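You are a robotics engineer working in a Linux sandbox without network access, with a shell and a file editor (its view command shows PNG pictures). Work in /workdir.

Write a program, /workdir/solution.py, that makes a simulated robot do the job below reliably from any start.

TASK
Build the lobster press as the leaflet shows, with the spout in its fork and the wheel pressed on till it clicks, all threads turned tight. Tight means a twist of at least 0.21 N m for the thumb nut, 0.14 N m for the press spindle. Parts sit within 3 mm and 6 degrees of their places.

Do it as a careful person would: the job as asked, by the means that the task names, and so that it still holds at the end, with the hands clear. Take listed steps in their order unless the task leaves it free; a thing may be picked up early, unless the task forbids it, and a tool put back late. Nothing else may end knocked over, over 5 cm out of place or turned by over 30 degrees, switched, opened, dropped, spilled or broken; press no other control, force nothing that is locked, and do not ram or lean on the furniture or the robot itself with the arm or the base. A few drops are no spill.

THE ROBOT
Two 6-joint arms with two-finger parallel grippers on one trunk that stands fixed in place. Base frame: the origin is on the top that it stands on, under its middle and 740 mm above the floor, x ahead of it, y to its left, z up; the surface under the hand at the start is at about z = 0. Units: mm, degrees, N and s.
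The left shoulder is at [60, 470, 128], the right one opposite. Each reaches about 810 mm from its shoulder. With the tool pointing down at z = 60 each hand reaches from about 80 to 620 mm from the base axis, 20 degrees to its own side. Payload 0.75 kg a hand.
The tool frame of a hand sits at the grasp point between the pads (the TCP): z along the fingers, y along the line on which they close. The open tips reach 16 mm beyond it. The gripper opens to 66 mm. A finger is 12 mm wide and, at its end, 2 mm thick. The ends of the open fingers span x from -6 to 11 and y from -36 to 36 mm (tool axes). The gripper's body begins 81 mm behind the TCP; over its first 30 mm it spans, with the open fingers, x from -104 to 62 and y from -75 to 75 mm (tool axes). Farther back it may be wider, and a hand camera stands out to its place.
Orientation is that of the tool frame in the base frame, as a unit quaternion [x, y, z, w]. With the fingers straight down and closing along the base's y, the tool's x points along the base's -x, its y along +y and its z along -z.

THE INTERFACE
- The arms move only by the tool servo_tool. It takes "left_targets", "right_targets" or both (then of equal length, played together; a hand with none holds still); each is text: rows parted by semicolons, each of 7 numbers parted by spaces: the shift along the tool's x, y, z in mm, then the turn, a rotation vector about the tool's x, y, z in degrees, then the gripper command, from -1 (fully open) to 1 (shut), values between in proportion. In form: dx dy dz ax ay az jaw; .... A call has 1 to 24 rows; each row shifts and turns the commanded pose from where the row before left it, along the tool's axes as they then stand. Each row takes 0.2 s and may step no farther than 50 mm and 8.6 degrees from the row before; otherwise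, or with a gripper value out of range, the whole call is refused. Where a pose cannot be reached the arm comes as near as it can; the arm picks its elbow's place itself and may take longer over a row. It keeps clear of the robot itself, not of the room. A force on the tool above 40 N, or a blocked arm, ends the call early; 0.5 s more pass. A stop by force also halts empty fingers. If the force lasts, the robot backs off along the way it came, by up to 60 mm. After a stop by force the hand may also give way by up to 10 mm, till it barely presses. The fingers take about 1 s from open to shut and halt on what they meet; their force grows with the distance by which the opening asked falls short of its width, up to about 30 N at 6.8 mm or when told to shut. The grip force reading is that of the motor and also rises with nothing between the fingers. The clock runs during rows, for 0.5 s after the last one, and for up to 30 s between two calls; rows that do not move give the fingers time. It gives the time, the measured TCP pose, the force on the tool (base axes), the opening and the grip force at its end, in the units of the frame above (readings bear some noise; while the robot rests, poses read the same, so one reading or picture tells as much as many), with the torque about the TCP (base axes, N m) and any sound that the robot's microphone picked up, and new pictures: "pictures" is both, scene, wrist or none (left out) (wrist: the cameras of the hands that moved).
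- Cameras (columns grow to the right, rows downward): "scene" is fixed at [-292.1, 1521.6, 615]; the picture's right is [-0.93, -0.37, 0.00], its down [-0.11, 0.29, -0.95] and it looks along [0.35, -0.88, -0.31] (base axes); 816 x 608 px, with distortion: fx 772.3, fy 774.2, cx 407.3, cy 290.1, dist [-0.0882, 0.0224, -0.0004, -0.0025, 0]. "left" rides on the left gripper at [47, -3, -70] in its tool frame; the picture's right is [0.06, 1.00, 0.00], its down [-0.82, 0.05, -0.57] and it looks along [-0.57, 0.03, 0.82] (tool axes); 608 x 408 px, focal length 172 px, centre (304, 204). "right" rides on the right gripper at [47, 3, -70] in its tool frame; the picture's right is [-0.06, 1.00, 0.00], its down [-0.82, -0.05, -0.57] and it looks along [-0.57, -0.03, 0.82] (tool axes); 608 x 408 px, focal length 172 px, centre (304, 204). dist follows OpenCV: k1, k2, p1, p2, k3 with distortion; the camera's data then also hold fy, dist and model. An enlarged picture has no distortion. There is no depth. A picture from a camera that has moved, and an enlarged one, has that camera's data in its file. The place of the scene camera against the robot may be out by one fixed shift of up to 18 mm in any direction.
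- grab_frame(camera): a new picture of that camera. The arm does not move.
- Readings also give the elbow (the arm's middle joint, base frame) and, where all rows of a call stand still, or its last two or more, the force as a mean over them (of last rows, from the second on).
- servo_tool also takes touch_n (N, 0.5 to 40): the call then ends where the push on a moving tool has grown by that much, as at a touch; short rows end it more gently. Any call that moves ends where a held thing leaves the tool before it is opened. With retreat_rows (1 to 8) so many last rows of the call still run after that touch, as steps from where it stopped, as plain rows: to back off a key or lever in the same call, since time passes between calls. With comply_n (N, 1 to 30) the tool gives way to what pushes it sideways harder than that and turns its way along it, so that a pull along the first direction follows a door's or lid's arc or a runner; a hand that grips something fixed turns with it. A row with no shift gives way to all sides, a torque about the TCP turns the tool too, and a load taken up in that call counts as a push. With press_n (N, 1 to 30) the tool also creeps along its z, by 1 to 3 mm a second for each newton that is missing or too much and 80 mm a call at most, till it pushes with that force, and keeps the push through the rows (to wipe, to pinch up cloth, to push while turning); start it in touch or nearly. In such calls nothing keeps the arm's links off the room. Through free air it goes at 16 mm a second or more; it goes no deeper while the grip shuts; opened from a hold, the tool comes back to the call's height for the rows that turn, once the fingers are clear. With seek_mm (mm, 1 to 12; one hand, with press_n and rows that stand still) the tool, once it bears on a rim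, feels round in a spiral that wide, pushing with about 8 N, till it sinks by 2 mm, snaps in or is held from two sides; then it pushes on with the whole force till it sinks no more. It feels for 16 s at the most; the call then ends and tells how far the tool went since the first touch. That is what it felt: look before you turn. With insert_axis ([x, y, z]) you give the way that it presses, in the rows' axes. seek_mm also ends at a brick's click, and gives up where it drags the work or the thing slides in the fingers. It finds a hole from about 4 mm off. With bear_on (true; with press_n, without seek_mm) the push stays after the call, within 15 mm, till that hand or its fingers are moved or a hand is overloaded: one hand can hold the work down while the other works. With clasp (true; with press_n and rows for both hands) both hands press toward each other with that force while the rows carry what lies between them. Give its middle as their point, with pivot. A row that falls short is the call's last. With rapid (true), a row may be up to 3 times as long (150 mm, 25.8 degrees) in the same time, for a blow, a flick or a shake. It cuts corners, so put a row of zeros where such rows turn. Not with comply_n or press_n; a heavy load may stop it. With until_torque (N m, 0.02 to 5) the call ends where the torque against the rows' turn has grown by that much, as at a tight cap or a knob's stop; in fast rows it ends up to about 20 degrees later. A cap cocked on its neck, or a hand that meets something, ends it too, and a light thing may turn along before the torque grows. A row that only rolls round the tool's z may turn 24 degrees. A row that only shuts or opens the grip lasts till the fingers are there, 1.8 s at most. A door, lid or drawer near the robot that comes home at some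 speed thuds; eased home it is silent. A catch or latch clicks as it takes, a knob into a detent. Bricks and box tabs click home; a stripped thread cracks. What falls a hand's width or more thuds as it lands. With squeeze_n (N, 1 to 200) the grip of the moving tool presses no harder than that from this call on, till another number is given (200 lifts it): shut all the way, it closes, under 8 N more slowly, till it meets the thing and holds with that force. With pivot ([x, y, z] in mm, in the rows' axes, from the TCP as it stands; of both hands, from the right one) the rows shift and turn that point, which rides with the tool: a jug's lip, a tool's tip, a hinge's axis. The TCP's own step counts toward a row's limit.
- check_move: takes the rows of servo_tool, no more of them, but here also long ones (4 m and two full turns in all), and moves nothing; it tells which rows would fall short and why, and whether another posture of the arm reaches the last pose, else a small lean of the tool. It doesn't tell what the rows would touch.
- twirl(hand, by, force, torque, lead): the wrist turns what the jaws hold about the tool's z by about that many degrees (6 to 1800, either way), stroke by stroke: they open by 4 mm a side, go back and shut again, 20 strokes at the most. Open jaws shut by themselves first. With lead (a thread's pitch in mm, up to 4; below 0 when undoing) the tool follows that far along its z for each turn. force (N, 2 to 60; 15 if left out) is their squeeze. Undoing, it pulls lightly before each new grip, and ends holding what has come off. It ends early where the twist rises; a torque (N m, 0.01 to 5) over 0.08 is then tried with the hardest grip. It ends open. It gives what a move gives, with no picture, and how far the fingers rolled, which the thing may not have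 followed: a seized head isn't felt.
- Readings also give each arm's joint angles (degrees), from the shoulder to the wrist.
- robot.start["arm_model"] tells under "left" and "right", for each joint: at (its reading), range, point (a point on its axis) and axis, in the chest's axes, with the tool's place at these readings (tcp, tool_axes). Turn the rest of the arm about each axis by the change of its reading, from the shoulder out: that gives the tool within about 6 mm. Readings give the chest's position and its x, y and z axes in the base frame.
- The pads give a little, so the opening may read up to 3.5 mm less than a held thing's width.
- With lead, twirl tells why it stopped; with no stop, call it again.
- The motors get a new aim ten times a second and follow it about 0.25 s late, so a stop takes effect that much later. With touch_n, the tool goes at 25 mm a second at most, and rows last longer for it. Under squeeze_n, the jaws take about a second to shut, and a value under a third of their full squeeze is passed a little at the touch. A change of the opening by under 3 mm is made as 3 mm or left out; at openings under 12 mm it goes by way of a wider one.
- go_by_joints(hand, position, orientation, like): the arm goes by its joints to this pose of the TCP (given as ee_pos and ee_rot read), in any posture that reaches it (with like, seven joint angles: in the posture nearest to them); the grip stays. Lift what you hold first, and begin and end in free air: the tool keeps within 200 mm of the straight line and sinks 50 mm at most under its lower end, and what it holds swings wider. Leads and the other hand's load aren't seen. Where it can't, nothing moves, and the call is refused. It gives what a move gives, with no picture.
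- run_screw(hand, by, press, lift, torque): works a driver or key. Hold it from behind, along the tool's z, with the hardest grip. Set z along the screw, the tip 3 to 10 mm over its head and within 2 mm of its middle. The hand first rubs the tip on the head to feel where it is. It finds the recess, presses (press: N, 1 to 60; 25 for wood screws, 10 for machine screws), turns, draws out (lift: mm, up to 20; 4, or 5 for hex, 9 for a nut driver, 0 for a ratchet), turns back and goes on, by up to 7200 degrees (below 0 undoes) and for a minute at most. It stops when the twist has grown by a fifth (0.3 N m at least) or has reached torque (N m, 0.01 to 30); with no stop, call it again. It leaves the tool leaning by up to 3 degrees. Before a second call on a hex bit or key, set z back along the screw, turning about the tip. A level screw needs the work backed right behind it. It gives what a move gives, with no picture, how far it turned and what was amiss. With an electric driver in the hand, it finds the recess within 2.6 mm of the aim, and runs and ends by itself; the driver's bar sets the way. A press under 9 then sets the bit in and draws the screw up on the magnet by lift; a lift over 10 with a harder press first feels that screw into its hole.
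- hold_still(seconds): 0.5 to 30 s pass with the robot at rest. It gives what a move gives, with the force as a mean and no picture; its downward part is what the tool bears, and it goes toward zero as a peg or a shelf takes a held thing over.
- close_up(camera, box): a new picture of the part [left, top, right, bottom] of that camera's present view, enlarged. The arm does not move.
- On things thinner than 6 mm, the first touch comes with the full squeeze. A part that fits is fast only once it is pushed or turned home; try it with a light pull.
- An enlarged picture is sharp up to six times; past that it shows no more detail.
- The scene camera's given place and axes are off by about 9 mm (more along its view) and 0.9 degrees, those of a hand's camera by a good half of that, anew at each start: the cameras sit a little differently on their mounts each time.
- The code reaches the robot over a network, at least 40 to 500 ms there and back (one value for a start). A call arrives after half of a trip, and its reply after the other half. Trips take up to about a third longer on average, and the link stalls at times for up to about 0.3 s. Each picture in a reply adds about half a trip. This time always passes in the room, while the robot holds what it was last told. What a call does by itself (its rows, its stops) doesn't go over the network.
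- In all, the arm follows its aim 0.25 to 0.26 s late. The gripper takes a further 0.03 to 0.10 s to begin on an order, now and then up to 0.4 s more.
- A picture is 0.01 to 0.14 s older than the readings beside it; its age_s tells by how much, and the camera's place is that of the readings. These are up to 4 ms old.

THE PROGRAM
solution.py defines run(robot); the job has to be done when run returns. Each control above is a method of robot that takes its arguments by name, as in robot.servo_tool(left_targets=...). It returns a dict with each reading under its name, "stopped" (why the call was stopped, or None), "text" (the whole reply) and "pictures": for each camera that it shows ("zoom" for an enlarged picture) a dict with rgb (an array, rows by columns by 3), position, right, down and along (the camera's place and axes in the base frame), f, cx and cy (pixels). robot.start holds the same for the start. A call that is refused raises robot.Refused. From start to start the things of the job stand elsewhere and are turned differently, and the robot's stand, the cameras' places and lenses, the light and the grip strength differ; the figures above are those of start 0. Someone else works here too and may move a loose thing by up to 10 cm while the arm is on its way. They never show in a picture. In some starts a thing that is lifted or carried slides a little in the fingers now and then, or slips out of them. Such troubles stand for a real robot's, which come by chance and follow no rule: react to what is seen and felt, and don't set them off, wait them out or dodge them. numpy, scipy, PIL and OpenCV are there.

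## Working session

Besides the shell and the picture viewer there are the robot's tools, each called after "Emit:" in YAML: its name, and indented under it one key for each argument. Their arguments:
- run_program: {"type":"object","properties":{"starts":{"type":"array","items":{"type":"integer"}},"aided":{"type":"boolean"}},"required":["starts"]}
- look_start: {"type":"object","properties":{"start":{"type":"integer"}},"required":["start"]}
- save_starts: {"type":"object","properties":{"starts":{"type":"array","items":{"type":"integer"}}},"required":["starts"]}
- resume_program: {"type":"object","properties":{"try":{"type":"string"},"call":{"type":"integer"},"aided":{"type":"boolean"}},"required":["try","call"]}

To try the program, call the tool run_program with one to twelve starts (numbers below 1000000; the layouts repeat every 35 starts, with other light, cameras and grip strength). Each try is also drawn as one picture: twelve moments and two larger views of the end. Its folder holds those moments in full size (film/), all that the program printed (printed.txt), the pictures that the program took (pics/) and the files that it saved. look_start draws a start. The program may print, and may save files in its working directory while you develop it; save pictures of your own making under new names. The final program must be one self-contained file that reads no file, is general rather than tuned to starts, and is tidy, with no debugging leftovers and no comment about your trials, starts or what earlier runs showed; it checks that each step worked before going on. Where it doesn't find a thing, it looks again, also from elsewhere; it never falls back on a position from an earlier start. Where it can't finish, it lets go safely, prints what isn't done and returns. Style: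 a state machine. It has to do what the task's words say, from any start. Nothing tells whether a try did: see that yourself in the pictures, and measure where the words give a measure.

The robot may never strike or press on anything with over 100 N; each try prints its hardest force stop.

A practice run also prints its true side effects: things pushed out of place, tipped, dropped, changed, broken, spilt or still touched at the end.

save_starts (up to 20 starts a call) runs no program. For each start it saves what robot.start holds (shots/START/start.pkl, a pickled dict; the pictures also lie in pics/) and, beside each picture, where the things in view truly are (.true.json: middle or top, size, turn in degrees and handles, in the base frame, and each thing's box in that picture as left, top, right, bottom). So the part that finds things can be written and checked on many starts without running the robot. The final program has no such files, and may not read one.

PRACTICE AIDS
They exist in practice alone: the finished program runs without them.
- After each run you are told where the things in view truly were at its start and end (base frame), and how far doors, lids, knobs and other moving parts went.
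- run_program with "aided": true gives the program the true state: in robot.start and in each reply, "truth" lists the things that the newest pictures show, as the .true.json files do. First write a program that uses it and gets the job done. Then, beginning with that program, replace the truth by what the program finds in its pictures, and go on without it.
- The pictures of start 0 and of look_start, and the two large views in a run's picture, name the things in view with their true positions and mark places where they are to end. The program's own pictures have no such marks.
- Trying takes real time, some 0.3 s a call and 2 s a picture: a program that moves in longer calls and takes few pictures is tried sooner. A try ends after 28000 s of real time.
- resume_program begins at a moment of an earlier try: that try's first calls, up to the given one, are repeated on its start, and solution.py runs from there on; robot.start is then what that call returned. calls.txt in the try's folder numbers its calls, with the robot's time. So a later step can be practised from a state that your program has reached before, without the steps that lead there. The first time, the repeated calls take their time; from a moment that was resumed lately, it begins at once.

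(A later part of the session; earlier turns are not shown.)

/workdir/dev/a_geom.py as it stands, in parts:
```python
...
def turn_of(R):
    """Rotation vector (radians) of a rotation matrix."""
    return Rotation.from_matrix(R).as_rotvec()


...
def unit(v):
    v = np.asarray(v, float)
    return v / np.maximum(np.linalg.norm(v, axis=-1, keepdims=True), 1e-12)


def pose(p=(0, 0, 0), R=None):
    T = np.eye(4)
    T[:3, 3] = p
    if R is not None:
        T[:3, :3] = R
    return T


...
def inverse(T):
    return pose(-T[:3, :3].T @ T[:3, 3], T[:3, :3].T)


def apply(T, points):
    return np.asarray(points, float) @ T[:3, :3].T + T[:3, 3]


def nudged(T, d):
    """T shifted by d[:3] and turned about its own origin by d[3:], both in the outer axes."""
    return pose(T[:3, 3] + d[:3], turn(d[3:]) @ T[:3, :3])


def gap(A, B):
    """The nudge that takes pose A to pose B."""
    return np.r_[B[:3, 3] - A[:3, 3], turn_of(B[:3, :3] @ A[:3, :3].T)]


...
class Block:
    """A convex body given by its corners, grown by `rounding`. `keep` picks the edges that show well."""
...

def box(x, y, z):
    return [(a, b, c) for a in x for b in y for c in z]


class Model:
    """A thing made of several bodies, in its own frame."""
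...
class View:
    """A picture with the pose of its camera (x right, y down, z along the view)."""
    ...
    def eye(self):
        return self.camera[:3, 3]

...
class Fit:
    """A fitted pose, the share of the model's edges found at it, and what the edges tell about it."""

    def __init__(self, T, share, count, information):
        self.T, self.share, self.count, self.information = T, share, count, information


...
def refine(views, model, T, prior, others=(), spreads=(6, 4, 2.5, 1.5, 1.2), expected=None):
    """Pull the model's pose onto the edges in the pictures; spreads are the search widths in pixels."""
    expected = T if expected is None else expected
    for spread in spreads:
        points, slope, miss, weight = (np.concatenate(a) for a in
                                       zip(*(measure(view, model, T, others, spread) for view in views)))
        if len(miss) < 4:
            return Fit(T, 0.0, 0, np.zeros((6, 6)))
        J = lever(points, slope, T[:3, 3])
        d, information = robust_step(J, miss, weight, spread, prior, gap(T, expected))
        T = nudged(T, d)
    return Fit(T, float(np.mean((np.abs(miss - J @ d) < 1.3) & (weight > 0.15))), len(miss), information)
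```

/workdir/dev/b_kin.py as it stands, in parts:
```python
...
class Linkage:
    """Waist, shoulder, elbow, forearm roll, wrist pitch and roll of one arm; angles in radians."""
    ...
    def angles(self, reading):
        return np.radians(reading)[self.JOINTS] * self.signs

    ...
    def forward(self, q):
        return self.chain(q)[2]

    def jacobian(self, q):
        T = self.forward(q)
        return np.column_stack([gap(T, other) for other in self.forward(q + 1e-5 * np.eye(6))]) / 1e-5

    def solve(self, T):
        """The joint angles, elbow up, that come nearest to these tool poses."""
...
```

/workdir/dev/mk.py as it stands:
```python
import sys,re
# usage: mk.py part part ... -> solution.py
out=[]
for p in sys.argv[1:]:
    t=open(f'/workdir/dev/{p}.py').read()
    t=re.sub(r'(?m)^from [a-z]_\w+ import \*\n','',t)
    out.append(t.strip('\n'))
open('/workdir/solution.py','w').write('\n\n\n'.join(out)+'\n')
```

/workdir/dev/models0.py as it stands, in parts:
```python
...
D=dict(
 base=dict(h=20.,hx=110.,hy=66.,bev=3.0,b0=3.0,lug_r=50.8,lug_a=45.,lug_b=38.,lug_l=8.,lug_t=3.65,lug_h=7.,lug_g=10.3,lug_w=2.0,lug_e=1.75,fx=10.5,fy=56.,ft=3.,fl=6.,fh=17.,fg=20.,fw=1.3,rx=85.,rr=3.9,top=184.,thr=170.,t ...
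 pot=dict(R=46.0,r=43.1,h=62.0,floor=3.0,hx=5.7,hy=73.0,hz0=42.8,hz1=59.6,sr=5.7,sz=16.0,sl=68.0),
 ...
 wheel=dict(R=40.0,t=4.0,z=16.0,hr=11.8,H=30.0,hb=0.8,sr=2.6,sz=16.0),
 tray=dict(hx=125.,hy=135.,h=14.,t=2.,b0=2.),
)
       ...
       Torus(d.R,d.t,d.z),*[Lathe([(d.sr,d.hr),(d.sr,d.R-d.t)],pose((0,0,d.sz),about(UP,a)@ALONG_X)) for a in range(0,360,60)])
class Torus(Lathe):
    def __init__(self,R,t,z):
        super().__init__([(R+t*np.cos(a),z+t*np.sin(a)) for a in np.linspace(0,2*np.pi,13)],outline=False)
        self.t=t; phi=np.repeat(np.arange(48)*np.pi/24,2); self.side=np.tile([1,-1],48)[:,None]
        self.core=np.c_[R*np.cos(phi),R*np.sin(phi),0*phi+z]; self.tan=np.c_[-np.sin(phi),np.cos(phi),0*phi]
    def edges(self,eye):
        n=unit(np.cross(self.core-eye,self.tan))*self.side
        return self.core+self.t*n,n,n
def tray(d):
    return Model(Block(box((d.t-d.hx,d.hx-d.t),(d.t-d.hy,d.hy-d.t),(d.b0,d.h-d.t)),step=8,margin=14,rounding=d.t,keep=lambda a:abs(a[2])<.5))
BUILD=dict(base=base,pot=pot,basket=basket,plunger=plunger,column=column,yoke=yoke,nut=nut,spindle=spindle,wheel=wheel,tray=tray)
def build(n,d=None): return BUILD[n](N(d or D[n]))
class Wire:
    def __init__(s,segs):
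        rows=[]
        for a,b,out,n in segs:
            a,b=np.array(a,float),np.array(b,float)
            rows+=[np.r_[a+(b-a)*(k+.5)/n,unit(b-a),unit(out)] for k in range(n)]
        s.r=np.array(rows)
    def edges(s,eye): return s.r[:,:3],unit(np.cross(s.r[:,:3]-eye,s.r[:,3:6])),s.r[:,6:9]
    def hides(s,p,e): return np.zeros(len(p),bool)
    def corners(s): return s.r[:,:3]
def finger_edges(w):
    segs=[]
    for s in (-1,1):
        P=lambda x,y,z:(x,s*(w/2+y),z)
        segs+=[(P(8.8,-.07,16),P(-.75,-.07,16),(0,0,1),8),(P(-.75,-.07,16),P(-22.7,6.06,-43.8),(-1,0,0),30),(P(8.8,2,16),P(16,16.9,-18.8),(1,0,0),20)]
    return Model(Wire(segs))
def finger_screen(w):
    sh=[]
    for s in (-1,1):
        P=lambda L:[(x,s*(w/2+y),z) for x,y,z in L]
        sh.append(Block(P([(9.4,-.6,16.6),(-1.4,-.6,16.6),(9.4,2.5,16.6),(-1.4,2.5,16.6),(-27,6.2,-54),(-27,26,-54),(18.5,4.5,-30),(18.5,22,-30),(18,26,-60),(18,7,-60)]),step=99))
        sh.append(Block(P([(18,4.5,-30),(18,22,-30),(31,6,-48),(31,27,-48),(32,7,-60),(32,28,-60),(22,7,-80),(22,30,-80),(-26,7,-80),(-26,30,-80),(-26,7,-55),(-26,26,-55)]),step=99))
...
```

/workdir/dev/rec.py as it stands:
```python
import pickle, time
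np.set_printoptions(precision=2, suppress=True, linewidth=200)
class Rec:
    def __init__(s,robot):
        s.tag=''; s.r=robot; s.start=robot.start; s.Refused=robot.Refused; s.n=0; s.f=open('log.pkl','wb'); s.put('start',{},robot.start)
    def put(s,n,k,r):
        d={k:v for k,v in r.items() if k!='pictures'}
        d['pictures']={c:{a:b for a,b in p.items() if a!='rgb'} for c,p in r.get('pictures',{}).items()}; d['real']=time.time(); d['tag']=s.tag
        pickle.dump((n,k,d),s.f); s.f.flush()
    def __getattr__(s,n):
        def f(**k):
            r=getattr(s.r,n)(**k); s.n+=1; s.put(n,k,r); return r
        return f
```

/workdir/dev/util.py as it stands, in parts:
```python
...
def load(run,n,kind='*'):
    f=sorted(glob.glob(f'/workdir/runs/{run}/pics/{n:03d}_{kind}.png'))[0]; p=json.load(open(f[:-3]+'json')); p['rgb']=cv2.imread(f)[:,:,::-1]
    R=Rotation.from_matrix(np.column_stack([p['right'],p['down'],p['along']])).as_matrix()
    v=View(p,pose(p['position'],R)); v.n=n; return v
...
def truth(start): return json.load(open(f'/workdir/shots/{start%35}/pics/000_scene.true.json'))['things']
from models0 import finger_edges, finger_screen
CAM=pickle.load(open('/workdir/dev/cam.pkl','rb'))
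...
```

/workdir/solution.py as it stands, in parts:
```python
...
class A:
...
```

```bash
cd /workdir
cat > dev/c_arm.py <<'E'
from b_kin import *


# ------------------------------------------------------------------ the hands

def finger_edges(width):
    """The edges of the fingers that the hand's camera sees sharply, in tool axes."""
    lines = []
    for side in (-1, 1):
        ends = [((8.8, -0.07, 16), (-0.75, -0.07, 16), (0, 0, 1), 8),
                ((-0.75, -0.07, 16), (-22.7, 6.06, -43.8), (-1, 0, 0), 30),
                ((8.8, 2, 16), (16, 16.9, -18.8), (1, 0, 0), 20)]
        lines += [(*(np.add([a, b], (0, width / 2, 0)) * (1, side, 1)), out, count) for a, b, out, count in ends]
    return Model(Wire(lines))


def finger_screen(width):
    """What the fingers and their rail hide from the hand's camera, in tool axes."""
    tip = box((-1.4, 9.4), (-0.6, 2.5), (16.6,)) + box((-27,), (6.2, 26), (-54,)) + box((18.5,), (4.5, 22), (-30,))
    root = box((18,), (4.5, 22), (-30,)) + box((31.5,), (6, 27.5), (-48, -60)) + box((-26, 22), (7, 29), (-55, -80))
    blocks = [np.add(corners, (0, width / 2, 0)) * (1, side, 1)
              for side in (-1, 1) for corners in (tip + box((18,), (7, 26), (-60,)), root)]
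    return Model(*(Block(b, step=99) for b in blocks + [box((-30, 30), (-76, 76), (-110, -79))]))


def camera_of(picture):
    axes = np.column_stack([picture["right"], picture["down"], picture["along"]])
    return pose(picture["position"], Rotation.from_matrix(axes).as_matrix())


def between(A, B, step=8.0):
    """Poses on the straight way from A to B, without A."""
    d = gap(A, B)
    count = int(max(np.linalg.norm(d[:3]) / step, np.degrees(np.linalg.norm(d[3:])) / 3.0)) + 1
    return np.array([nudged(A, d * (k + 1) / count) for k in range(count)])


def shifted(T, shift):
    return pose(T[:3, 3] + shift, T[:3, :3])


class Arm:
    """One arm with its gripper and camera. Its poses are true ones: the readings plus the joints' offsets."""

    PLAY = np.radians([0.14, 0.66, 0.44, 0.18, 0.2, 0.24])

    def __init__(self, robot, name):
        self.robot, self.name = robot, name
        self.linkage = Linkage(robot.start["arm_model"][name], np.array(robot.start["chest position"]))
        self.read = self.aim = self.linkage.first
        self.offsets = np.zeros(6)
        self.jaw, self.load = -1.0, None
        self.lens = {key: robot.start["pictures"][name][key] for key in ("f", "cx", "cy")}
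        self.told_mount = inverse(self.linkage.forward(self.read)) @ camera_of(robot.start["pictures"][name])
        self.mount = self.told_mount
        self.note(robot.start)

    @property
    def joints(self):
        return self.read + self.offsets

    @property
    def tool(self):
        return self.linkage.forward(self.joints)

    def note(self, reply):
        name = self.name
        tool = pose(reply[name + "_ee_pos"], Rotation.from_quat(reply[name + "_ee_rot"]).as_matrix())
        q = self.linkage.angles(reply[name + "_joint angles"])
        J = self.linkage.jacobian(q) * np.array([1, 1, 1, 700, 700, 700])[:, None]
        miss = gap(self.linkage.forward(q), tool) * [1, 1, 1, 700, 700, 700]
        self.read = q + np.linalg.solve(J.T @ J + 200.0 ** 2 * np.eye(6), J.T @ miss)
        self.width = reply[name + "_gripper_width"]
        self.force = np.array(reply.get(name + "_mean force") or reply[name + "_contact_force"])
        self.torque = np.array(reply[name + "_wrist_torque"])
        self.reply = reply

    def aims(self, path):
        """Commands that take the joints along the path: each leads its joint by the play that friction leaves."""
        path = path - self.offsets
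        rate = np.diff(path, axis=0, prepend=[self.read]) * len(path)
        return path + self.PLAY * np.clip(rate / np.radians(0.1), -1, 1)

    def paced(self, aims, speed):
        """Picks the poses for the rows from closely spaced commands, at `speed` mm a row with gentle ends."""
        poses = self.linkage.forward(np.vstack([self.aim, aims]))
        steps = np.array([gap(a, b) for a, b in zip(poses, poses[1:])])
        cost = np.maximum(np.linalg.norm(steps[:, :3], axis=1) / speed,
                          np.degrees(np.linalg.norm(steps[:, 3:], axis=1)) / 8.2)
        rows = np.r_[0, np.cumsum(cost + 1e-6)]
        ease = [0.5] if rows[-1] > 1.5 else []
        count = int(np.ceil(rows[-1] - 2 * sum(ease)))
        lengths = np.r_[ease, np.ones(count), ease]
        at = np.interp(np.cumsum(lengths) / lengths.sum() * rows[-1], rows, np.arange(len(poses)))
        index = np.minimum(at.astype(int), len(steps) - 1)
        return [nudged(poses[i], steps[i] * (a - i)) for i, a in zip(index, at)]

    def play(self, poses, jaws=None, **options):
        """Sends rows through these commanded poses; gives the reason of a stop, or None."""
        jaws = [self.jaw] * len(poses) if jaws is None else jaws
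        poses = [self.linkage.forward(self.aim), *poses]
        for first in range(0, len(jaws), 24):
            rows = []
            for a, b, jaw in zip(poses[first:], poses[first + 1:first + 25], jaws[first:]):
                step = inverse(a) @ b
                rows.append(" ".join(f"{v:.4f}" for v in (*step[:3, 3], *np.degrees(turn_of(step[:3, :3])), jaw)))
            reply = self.robot.servo_tool(**{self.name + "_targets": ";".join(rows)}, **options)
            self.note(reply)
            self.jaw, self.aim = jaws[first + len(rows) - 1], self.linkage.solve(poses[first + len(rows)])
            if reply["stopped"]:
                self.aim = self.aim_after_stop(poses[first:first + 25], reply["stopped"])
                return reply["stopped"]
        return None

    def aim_after_stop(self, poses, reason):
        if "now the measured" in reason:
            return self.read
        way = np.vstack([between(a, b, 0.3) for a, b in zip(poses, poses[1:])])
        miss = np.linalg.norm(way[:, :3, 3] - self.linkage.forward(self.read)[:3, 3], axis=1)
        return self.linkage.solve(way[miss.argmin()])

    def follow(self, path, speed=46.0, free=True, **options):
        """Moves along closely spaced joint angles. In free air, what is left over tells where the command lies."""
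        aims, expected = self.aims(path), self.read
        for aim in aims:
            expected = np.clip(expected, aim - self.PLAY, aim + self.PLAY)
        stop = self.play(self.paced(aims, speed), **options)
        if free and not stop:
            far = np.abs(path[-1] - path[0]).max() > 0.1
            self.aim = self.aim + (0.8 if far else 0.55) * np.clip(self.read - expected, -0.02, 0.02)
        return stop

    def go(self, T, speed=30.0, **options):
        """Moves straight to a pose."""
        return self.follow(self.linkage.solve(between(self.tool, T)), speed, **options)

    def settle(self, T, within=0.7, point=(0, 0, 0), tries=4):
        """Corrects the pose till this point of the tool lies within so many mm of its place, sideways above all."""
        for _ in range(tries):
            miss = apply(T, point) - apply(self.tool, point)
            if np.linalg.norm(miss * [1, 1, 0.4]) < within and np.linalg.norm(gap(self.tool, T)[3:]) < 0.012:
                return
            self.go(T)

    def grip(self, width, rows=1, **options):
        """Opens or shuts the fingers to a width while the arm stands still."""
        self.play([self.linkage.forward(self.aim)] * rows, [1 - width / 33.0] * rows, **options)

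    def window(self, points, margin=6.0):
        """The part of the camera's picture that holds these points, in the picture's own proportions."""
        c = apply(inverse(self.tool @ self.mount), points)
        half = np.array([self.lens["cx"], self.lens["cy"]])
        pixels = np.clip(half + self.lens["f"] * c[:, :2] / np.maximum(c[:, 2:], 5), 0, 2 * half)
        low, high = pixels.min(0) - margin, pixels.max(0) + margin
        size = half * np.clip(((high - low) / (2 * half)).max(), 0.2, 1)
        middle = np.clip((low + high) / 2, size, 2 * half - size)
        return [int(round(v)) for v in (*(middle - size), *(middle + size))]

    def look(self, points=None):
        """A new picture from the hand's camera, enlarged on these points."""
        if points is None:
            return self.view(self.robot.grab_frame(camera=self.name)["pictures"][self.name])
        return self.view(self.robot.close_up(camera=self.name, box=self.window(points))["pictures"]["zoom"])

    def view(self, picture):
        read = self.linkage.solve(camera_of(picture) @ inverse(self.told_mount))
        view = View(picture, None)
        view.arm, view.read, view.fingers = self, read, finger_screen(self.width)
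        return self.place(view)

    def place(self, view):
        """Sets where the view's camera and fingers were, by what is now known of the arm."""
        view.tool = self.linkage.forward(view.read + self.offsets)
        view.camera, view.screens = view.tool @ self.mount, [(view.fingers, view.tool)]
        return view
E
python3 - <<'E'
t=open('/workdir/dev/a_geom.py').read()
t=t.replace('''def box(x, y, z):''','''class Torus(Lathe):
    def __init__(self, radius, tube, height):
        ring = np.linspace(0, 2 * np.pi, 13)
        super().__init__(list(zip(radius + tube * np.cos(ring), height + tube * np.sin(ring))), outline=False)
        phi = np.repeat(np.arange(48) * np.pi / 24, 2)
        self.tube, self.side = tube, np.tile([1, -1], 48)[:, None]
        self.core = np.c_[radius * np.cos(phi), radius * np.sin(phi), np.full(96, height)]
        self.tangents = np.c_[-np.sin(phi), np.cos(phi), np.zeros(96)]

    def edges(self, eye):
        normals = unit(np.cross(self.core - eye, self.tangents)) * self.side
        return self.core + self.tube * normals, normals, normals


class Wire:
    """Bare edges that hide nothing; each has its two ends, its outward normal and its number of points."""

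    def __init__(self, lines):
        rows = [np.r_[a + (b - a) * (k + 0.5) / count, unit(b - a), out]
                for a, b, out, count in lines for k in range(count)]
        self.points, self.tangents, self.outward = np.hsplit(np.array(rows), 3)

    def edges(self, eye):
        return self.points, unit(np.cross(self.points - eye, self.tangents)), self.outward

    def hides(self, points, eye):
        return np.zeros(len(points), bool)

    def corners(self):
        return self.points


def box(x, y, z):''')
t=t.replace('''    def __init__(self, T, share, count, information):
        self.T, self.share, self.count, self.information = T, share, count, information
''','''    def __init__(self, T, share, count, information, pull):
        self.T, self.share, self.count, self.information, self.pull = T, share, count, information, pull
''')
t=t.replace("return Fit(T, 0.0, 0, np.zeros((6, 6)))","return Fit(T, 0.0, 0, np.zeros((6, 6)), np.zeros(6))")
t=t.replace('''    return Fit(T, float(np.mean((np.abs(miss - J @ d) < 1.3) & (weight > 0.15))), len(miss), information)''','''    share = float(np.mean((np.abs(miss - J @ d) < 1.3) & (weight > 0.15)))
    return Fit(T, share, len(miss), information, prior @ gap(expected, T))''')
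open('/workdir/dev/a_geom.py','w').write(t)
t=open('/workdir/dev/models0.py').read()
import re
t=t[:t.index('class Torus')]+t[t.index('def tray(d)'):t.index('class Wire')]
t=t.replace("base=dict(h=20.,hx=110.,hy=66.,bev=3.0,b0=3.0","base=dict(h=20.5,hx=109.3,hy=65.3,bev=3.0,b0=5.0").replace("tray=dict(hx=125.,hy=135.,h=14.,t=2.,b0=2.)","tray=dict(hx=125.4,hy=135.5,h=14.2,t=2.,b0=6.)")
open('/workdir/dev/models0.py','w').write(t)
t=open('/workdir/dev/util.py').read().replace("from models0 import finger_edges, finger_screen","from c_arm import *")
open('/workdir/dev/util.py','w').write(t)
E
python3 dev/mont.py 007_start9 v/a.png 4 0.62 $(ls runs/007_start9/pics | grep -E 'left.png' | cut -c1-3 | sed 's/^0*//;s/^$/0/' | sed -n 2,9p) $(ls runs/007_start9/pics | grep -E 'right.png' | cut -c1-3 | sed 's/^0*//;s/^$/0/' | sed -n 2,9p)
```

```text
(no output)
```

View /workdir/v/a.png

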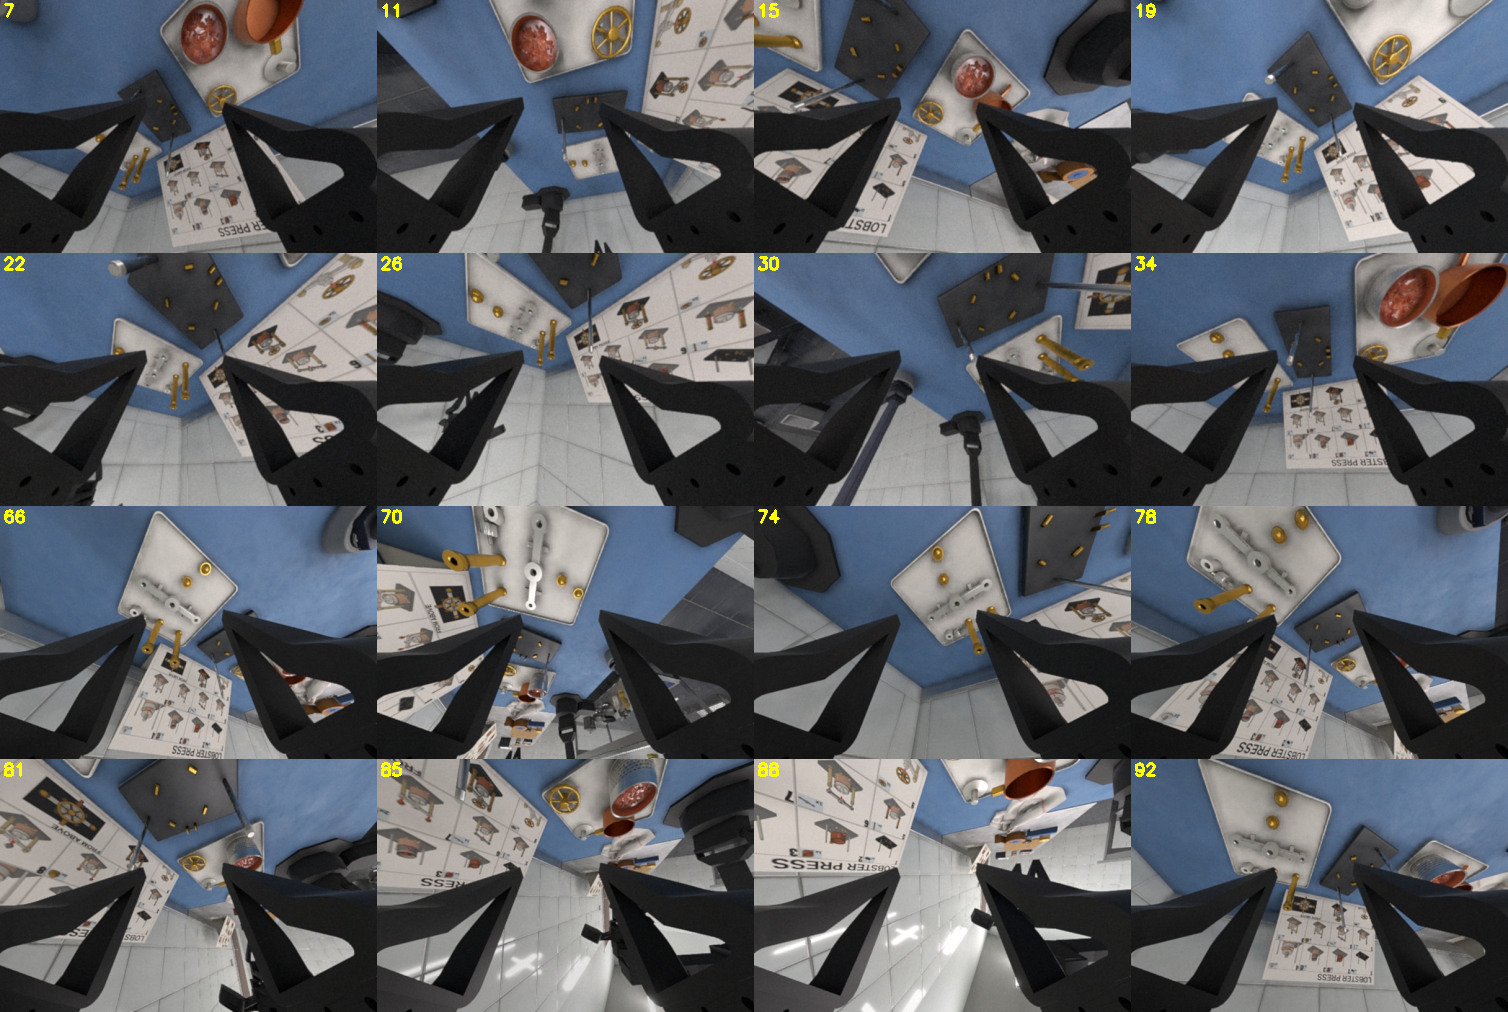

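```bash
cd /workdir && cat > /tmp/t7.py <<'E'
import sys; sys.path.insert(0,'/workdir/dev')
from util import *
A={}
for s in range(35):
    for t in truth(s): A.setdefault(t['name'],[]).append([*t['centre'],t['yaw'],t['tilt'],s])
for n,a in A.items():
    a=np.array(a); print(n,len(a),a.min(0)[:5],a.max(0)[:5])
print(np.array(A['lobster press leaflet'])[:,[0,1,3]].astype(int).tolist())
for s in (10,12,30): print(s,[(t['name'],t['centre'],t['yaw'],t['tilt'],t['size'] if t['name'] not in 'column thumb nut yoke plunger hand wheel shell basket juice pot press base press spindle' else '') for t in truth(s)])
E
python3 /tmp/t7.py
```

```text
press base 35 [ 235.   32.   92. -179.    0.] [370. 120.  92. 171.   0.]
juice pot 35 [ 267.  329.   35. -104.    0.] [325. 399.  36. -80.   1.]
shell basket 35 [ 262.  208.   46. -105.    0.] [317. 280.  46. 124.   0.]
plunger 35 [417. 352.  25. -98.   0.] [451. 404.  25.  94.   0.]
column 70 [ 309. -210.   72.  -93.    0.] [ 464. -103.   72.   -1.    0.]
yoke 35 [ 279. -330.   15. -177.    0.] [409. -76.  25. 143.  20.]
thumb nut 70 [ 214. -340.   14. -177.    0.] [543. -59.  18. 176.   0.]
press spindle 35 [ 209. -365.   15. -172.    0.] [645. -42.  44. 179.  95.]
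hand wheel 35 [ 395.  201.   16. -174.    0.] [460. 286.  20. 148.   8.]
peg drainer 35 [ 356. -208.   17.  -93.    0.] [ 382. -177.   17.   -1.    0.]
pot tray 35 [333. 282.   8. -98.   0.] [363. 344.   8. -80.   0.]
lobster press leaflet 35 [613. -17. 133. -92.   0.] [632. 153. 133. -87.   0.]
smoker tray 1 [ 243. -275. -183.  -90.    0.] [ 243. -275. -183.  -90.    0.]
smoker lid 1 [ 158. -275. -166.  -90.    0.] [ 158. -275. -166.  -90.    0.]
[[615, -12, -89], [619, 37, -91], [613, -17, -90], [631, 101, -90], [627, 91, -90], [623, 130, -91], [620, 0, -92], [631, 12, -91], [614, 69, -90], [627, 72, -89], [632, 105, -89], [622, 65, -89], [623, 70, -90], [616, 80, -90], [624, 67, -91], [620, 3, -89], [631, 65, -91], [619, 153, -89], [624, 81, -91], [621, 85, -91], [628, 131, -89], [627, 87, -88], [629, 45, -92], [623, 70, -90], [623, -7, -87], [617, 26, -89], [624, 93, -89], [613, 53, -91], [628, 94, -88], [628, 106, -89], [623, 70, -90], [623, 70, -90], [626, 55, -88], [632, 76, -91], [616, 31, -88]]
10 [('press base', [266.0, 97.0, 92.0], -12.0, 0, ''), ('juice pot', [316.0, 392.0, 35.0], -86.0, 0, ''), ('shell basket', [291.0, 273.0, 46.0], -86.0, 0, ''), ('plunger', [441.0, 404.0, 25.0], -86.0, 0, ''), ('column', [453.0, -125.0, 72.0], -90.0, 0, ''), ('column', [453.0, -200.0, 72.0], -90.0, 0, ''), ('yoke', [321.0, -194.0, 20.0], 3.0, 3, ''), ('thumb nut', [318.0, -101.0, 18.0], -104.0, 0, ''), ('thumb nut', [311.0, -284.0, 18.0], -59.0, 0, ''), ('press spindle', [645.0, -249.0, 15.0], 0.0, 90, ''), ('hand wheel', [460.0, 203.0, 16.0], 7.0, 7, ''), ('peg drainer', [363.0, -200.0, 17.0], -90.0, 0, [250.0, 270.0, 34.0]), ('pot tray', [357.0, 339.0, 8.0], -86.0, 0, [250.0, 270.0, 16.0]), ('lobster press leaflet', [632.0, 105.0, 133.0], -89.0, 0, [420.0, 193.0, 265.0])]
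12 [('press base', [264.0, 85.0, 92.0], -157.0, 0, ''), ('juice pot', [312.0, 389.0, 35.0], -88.0, 0, ''), ('shell basket', [284.0, 270.0, 46.0], -88.0, 0, ''), ('plunger', [438.0, 398.0, 25.0], -88.0, 0, ''), ('column', [451.0, -103.0, 72.0], -91.0, 0, ''), ('column', [450.0, -178.0, 72.0], -91.0, 0, ''), ('yoke', [394.0, -317.0, 22.0], 143.0, 10, ''), ('thumb nut', [300.0, -74.0, 18.0], 14.0, 0, ''), ('thumb nut', [250.0, -265.0, 18.0], 99.0, 0, ''), ('press spindle', [491.0, -42.0, 15.0], -27.0, 90, ''), ('hand wheel', [422.0, 279.0, 19.0], -88.0, 0, ''), ('peg drainer', [360.0, -177.0, 17.0], -91.0, 0, [250.0, 270.0, 34.0]), ('pot tray', [352.0, 335.0, 8.0], -88.0, 0, [250.0, 270.0, 16.0]), ('lobster press leaflet', [623.0, 70.0, 133.0], -90.0, 0, [420.0, 193.0, 265.0]), ('smoker tray', [243.0, -275.0, -183.0], -90.0, 0, [270.0, 340.0, 13.0]), ('smoker lid', [158.0, -275.0, -166.0], -90.0, 0, [230.0, 150.0, 40.0])]
30 [('press base', [270.0, 48.0, 92.0], -161.0, 0, ''), ('juice pot', [325.0, 395.0, 35.0], -90.0, 0, ''), ('shell basket', [317.0, 278.0, 46.0], 105.0, 0, ''), ('plunger', [451.0, 400.0, 25.0], -90.0, 0, ''), ('column', [309.0, -115.0, 72.0], -1.0, 0, ''), ('column', [384.0, -116.0, 72.0], -1.0, 0, ''), ('yoke', [391.0, -330.0, 23.0], -105.0, 5, ''), ('thumb nut', [285.0, -293.0, 18.0], 159.0, 0, ''), ('thumb nut', [216.0, -213.0, 14.0], 41.0, 0, ''), ('press spindle', [488.0, -83.0, 19.0], 84.0, 90, ''), ('hand wheel', [448.0, 250.0, 20.0], -90.0, 2, ''), ('peg drainer', [382.0, -206.0, 17.0], -1.0, 0, [250.0, 270.0, 34.0]), ('lobster press leaflet', [623.0, 70.0, 133.0], -90.0, 0, [420.0, 193.0, 265.0]), ('pot tray', [363.0, 340.0, 8.0], -90.0, 0, [250.0, 270.0, 16.0])]
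```

```bash
cd /workdir && head -c 1500 runs/006_start0/calls.txt | cut -c1-150; tail -5 runs/006_start0/calls.txt | cut -c1-150; python3 -c "
import pickle
l=pickle.load(open('runs/006_start0/log.pkl','rb')); print(len(l)); print([(i,n) for i,(n,k,r) in enumerate(l) if r['pictures']])"; df -h /workdir | tail -1; du -sh runs/007_start0 runs/009_start3
```

```text
1 0.2 s close_up
2 0.6 s close_up
3 1.0 s close_up
4 1.4 s close_up
5 1.7 s close_up
6 3.9 s servo_tool
7 4.1 s grab_frame
8 4.4 s close_up
9 6.1 s servo_tool
10 6.4 s grab_frame
11 6.7 s close_up
12 8.6 s servo_tool
13 8.9 s grab_frame
14 9.2 s close_up
15 11.9 s servo_tool
16 12.2 s grab_frame
17 12.6 s close_up
18 15.9 s servo_tool
19 16.1 s grab_frame
20 16.5 s close_up
21 18.2 s servo_tool
22 19.5 s servo_tool
23 22.7 s servo_tool
24 23.7 s servo_tool
25 23.9 s grab_frame
26 24.3 s close_up
27 25.4 s servo_tool
28 26.9 s servo_tool
29 27.9 s servo_tool
30 28.1 s grab_frame
31 28.5 s close_up
32 29.6 s servo_tool
33 32.8 s servo_tool
34 33.8 s servo_tool
35 34.0 s grab_frame
36 34.4 s close_up
37 35.5 s servo_tool
38 38.6 s servo_tool
39 39.8 s servo_tool
40 40.0 s grab_frame
41 40.4 s close_up
42 41.7 s servo_tool
43 43.3 s servo_tool
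44 44.5 s servo_tool
45 44.7 s grab_frame
46 45.1 s close_up
47 47.0 s servo_tool
48 48.2 s servo_tool
49 49.5 s servo_tool
50 50.7 s servo_tool
51 50.9 s grab_frame
52 51.3 s close_up
53 52.6 s servo_tool
54 54.0 s servo_tool
55 55.3 s servo_tool
56 55.6 s grab_frame
57 55.9 s close_up
58 57.4 s servo_tool
59 59.2 s servo_tool
60 60.5 s servo_tool
61 60.8 s grab_frame
62 61.1 s close_up
63 62.6 s servo_tool
64 64.6 s servo_tool
65 65.9 s servo_tool
66 66.2 s grab_frame
67 66.6 s close_up
68 68.0 s servo_tool
69 70.1 s servo_tool
70 71.0 s servo_tool
71 71.3 s grab_frame
72 71.7 s close_up
73 73.1 s servo_tool
74 75.1 s servo_tool
75 75.4 s
74 75.1 s servo_tool
75 75.4 s grab_frame
76 75.7 s close_up
77 76.1 s close_up
78 76.5 s close_up
79
[(0, 'start'), (1, 'close_up'), (2, 'close_up'), (3, 'close_up'), (4, 'close_up'), (5, 'close_up'), (7, 'grab_frame'), (8, 'close_up'), (10, 'grab_frame'), (11, 'close_up'), (13, 'grab_frame'), (14, 'close_up'), (16, 'grab_frame'), (17, 'close_up'), (19, 'grab_frame'), (20, 'close_up'), (25, 'grab_frame'), (26, 'close_up'), (30, 'grab_frame'), (31, 'close_up'), (35, 'grab_frame'), (36, 'close_up'), (40, 'grab_frame'), (41, 'close_up'), (45, 'grab_frame'), (46, 'close_up'), (51, 'grab_frame'), (52, 'close_up'), (56, 'grab_frame'), (57, 'close_up'), (61, 'grab_frame'), (62, 'close_up'), (66, 'grab_frame'), (67, 'close_up'), (71, 'grab_frame'), (72, 'close_up'), (75, 'grab_frame'), (76, 'close_up'), (77, 'close_up'), (78, 'close_up')]
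/dev/vda        252G  1.7G   80G   3% /
16M	runs/007_start0
6.0M	runs/009_start3
```

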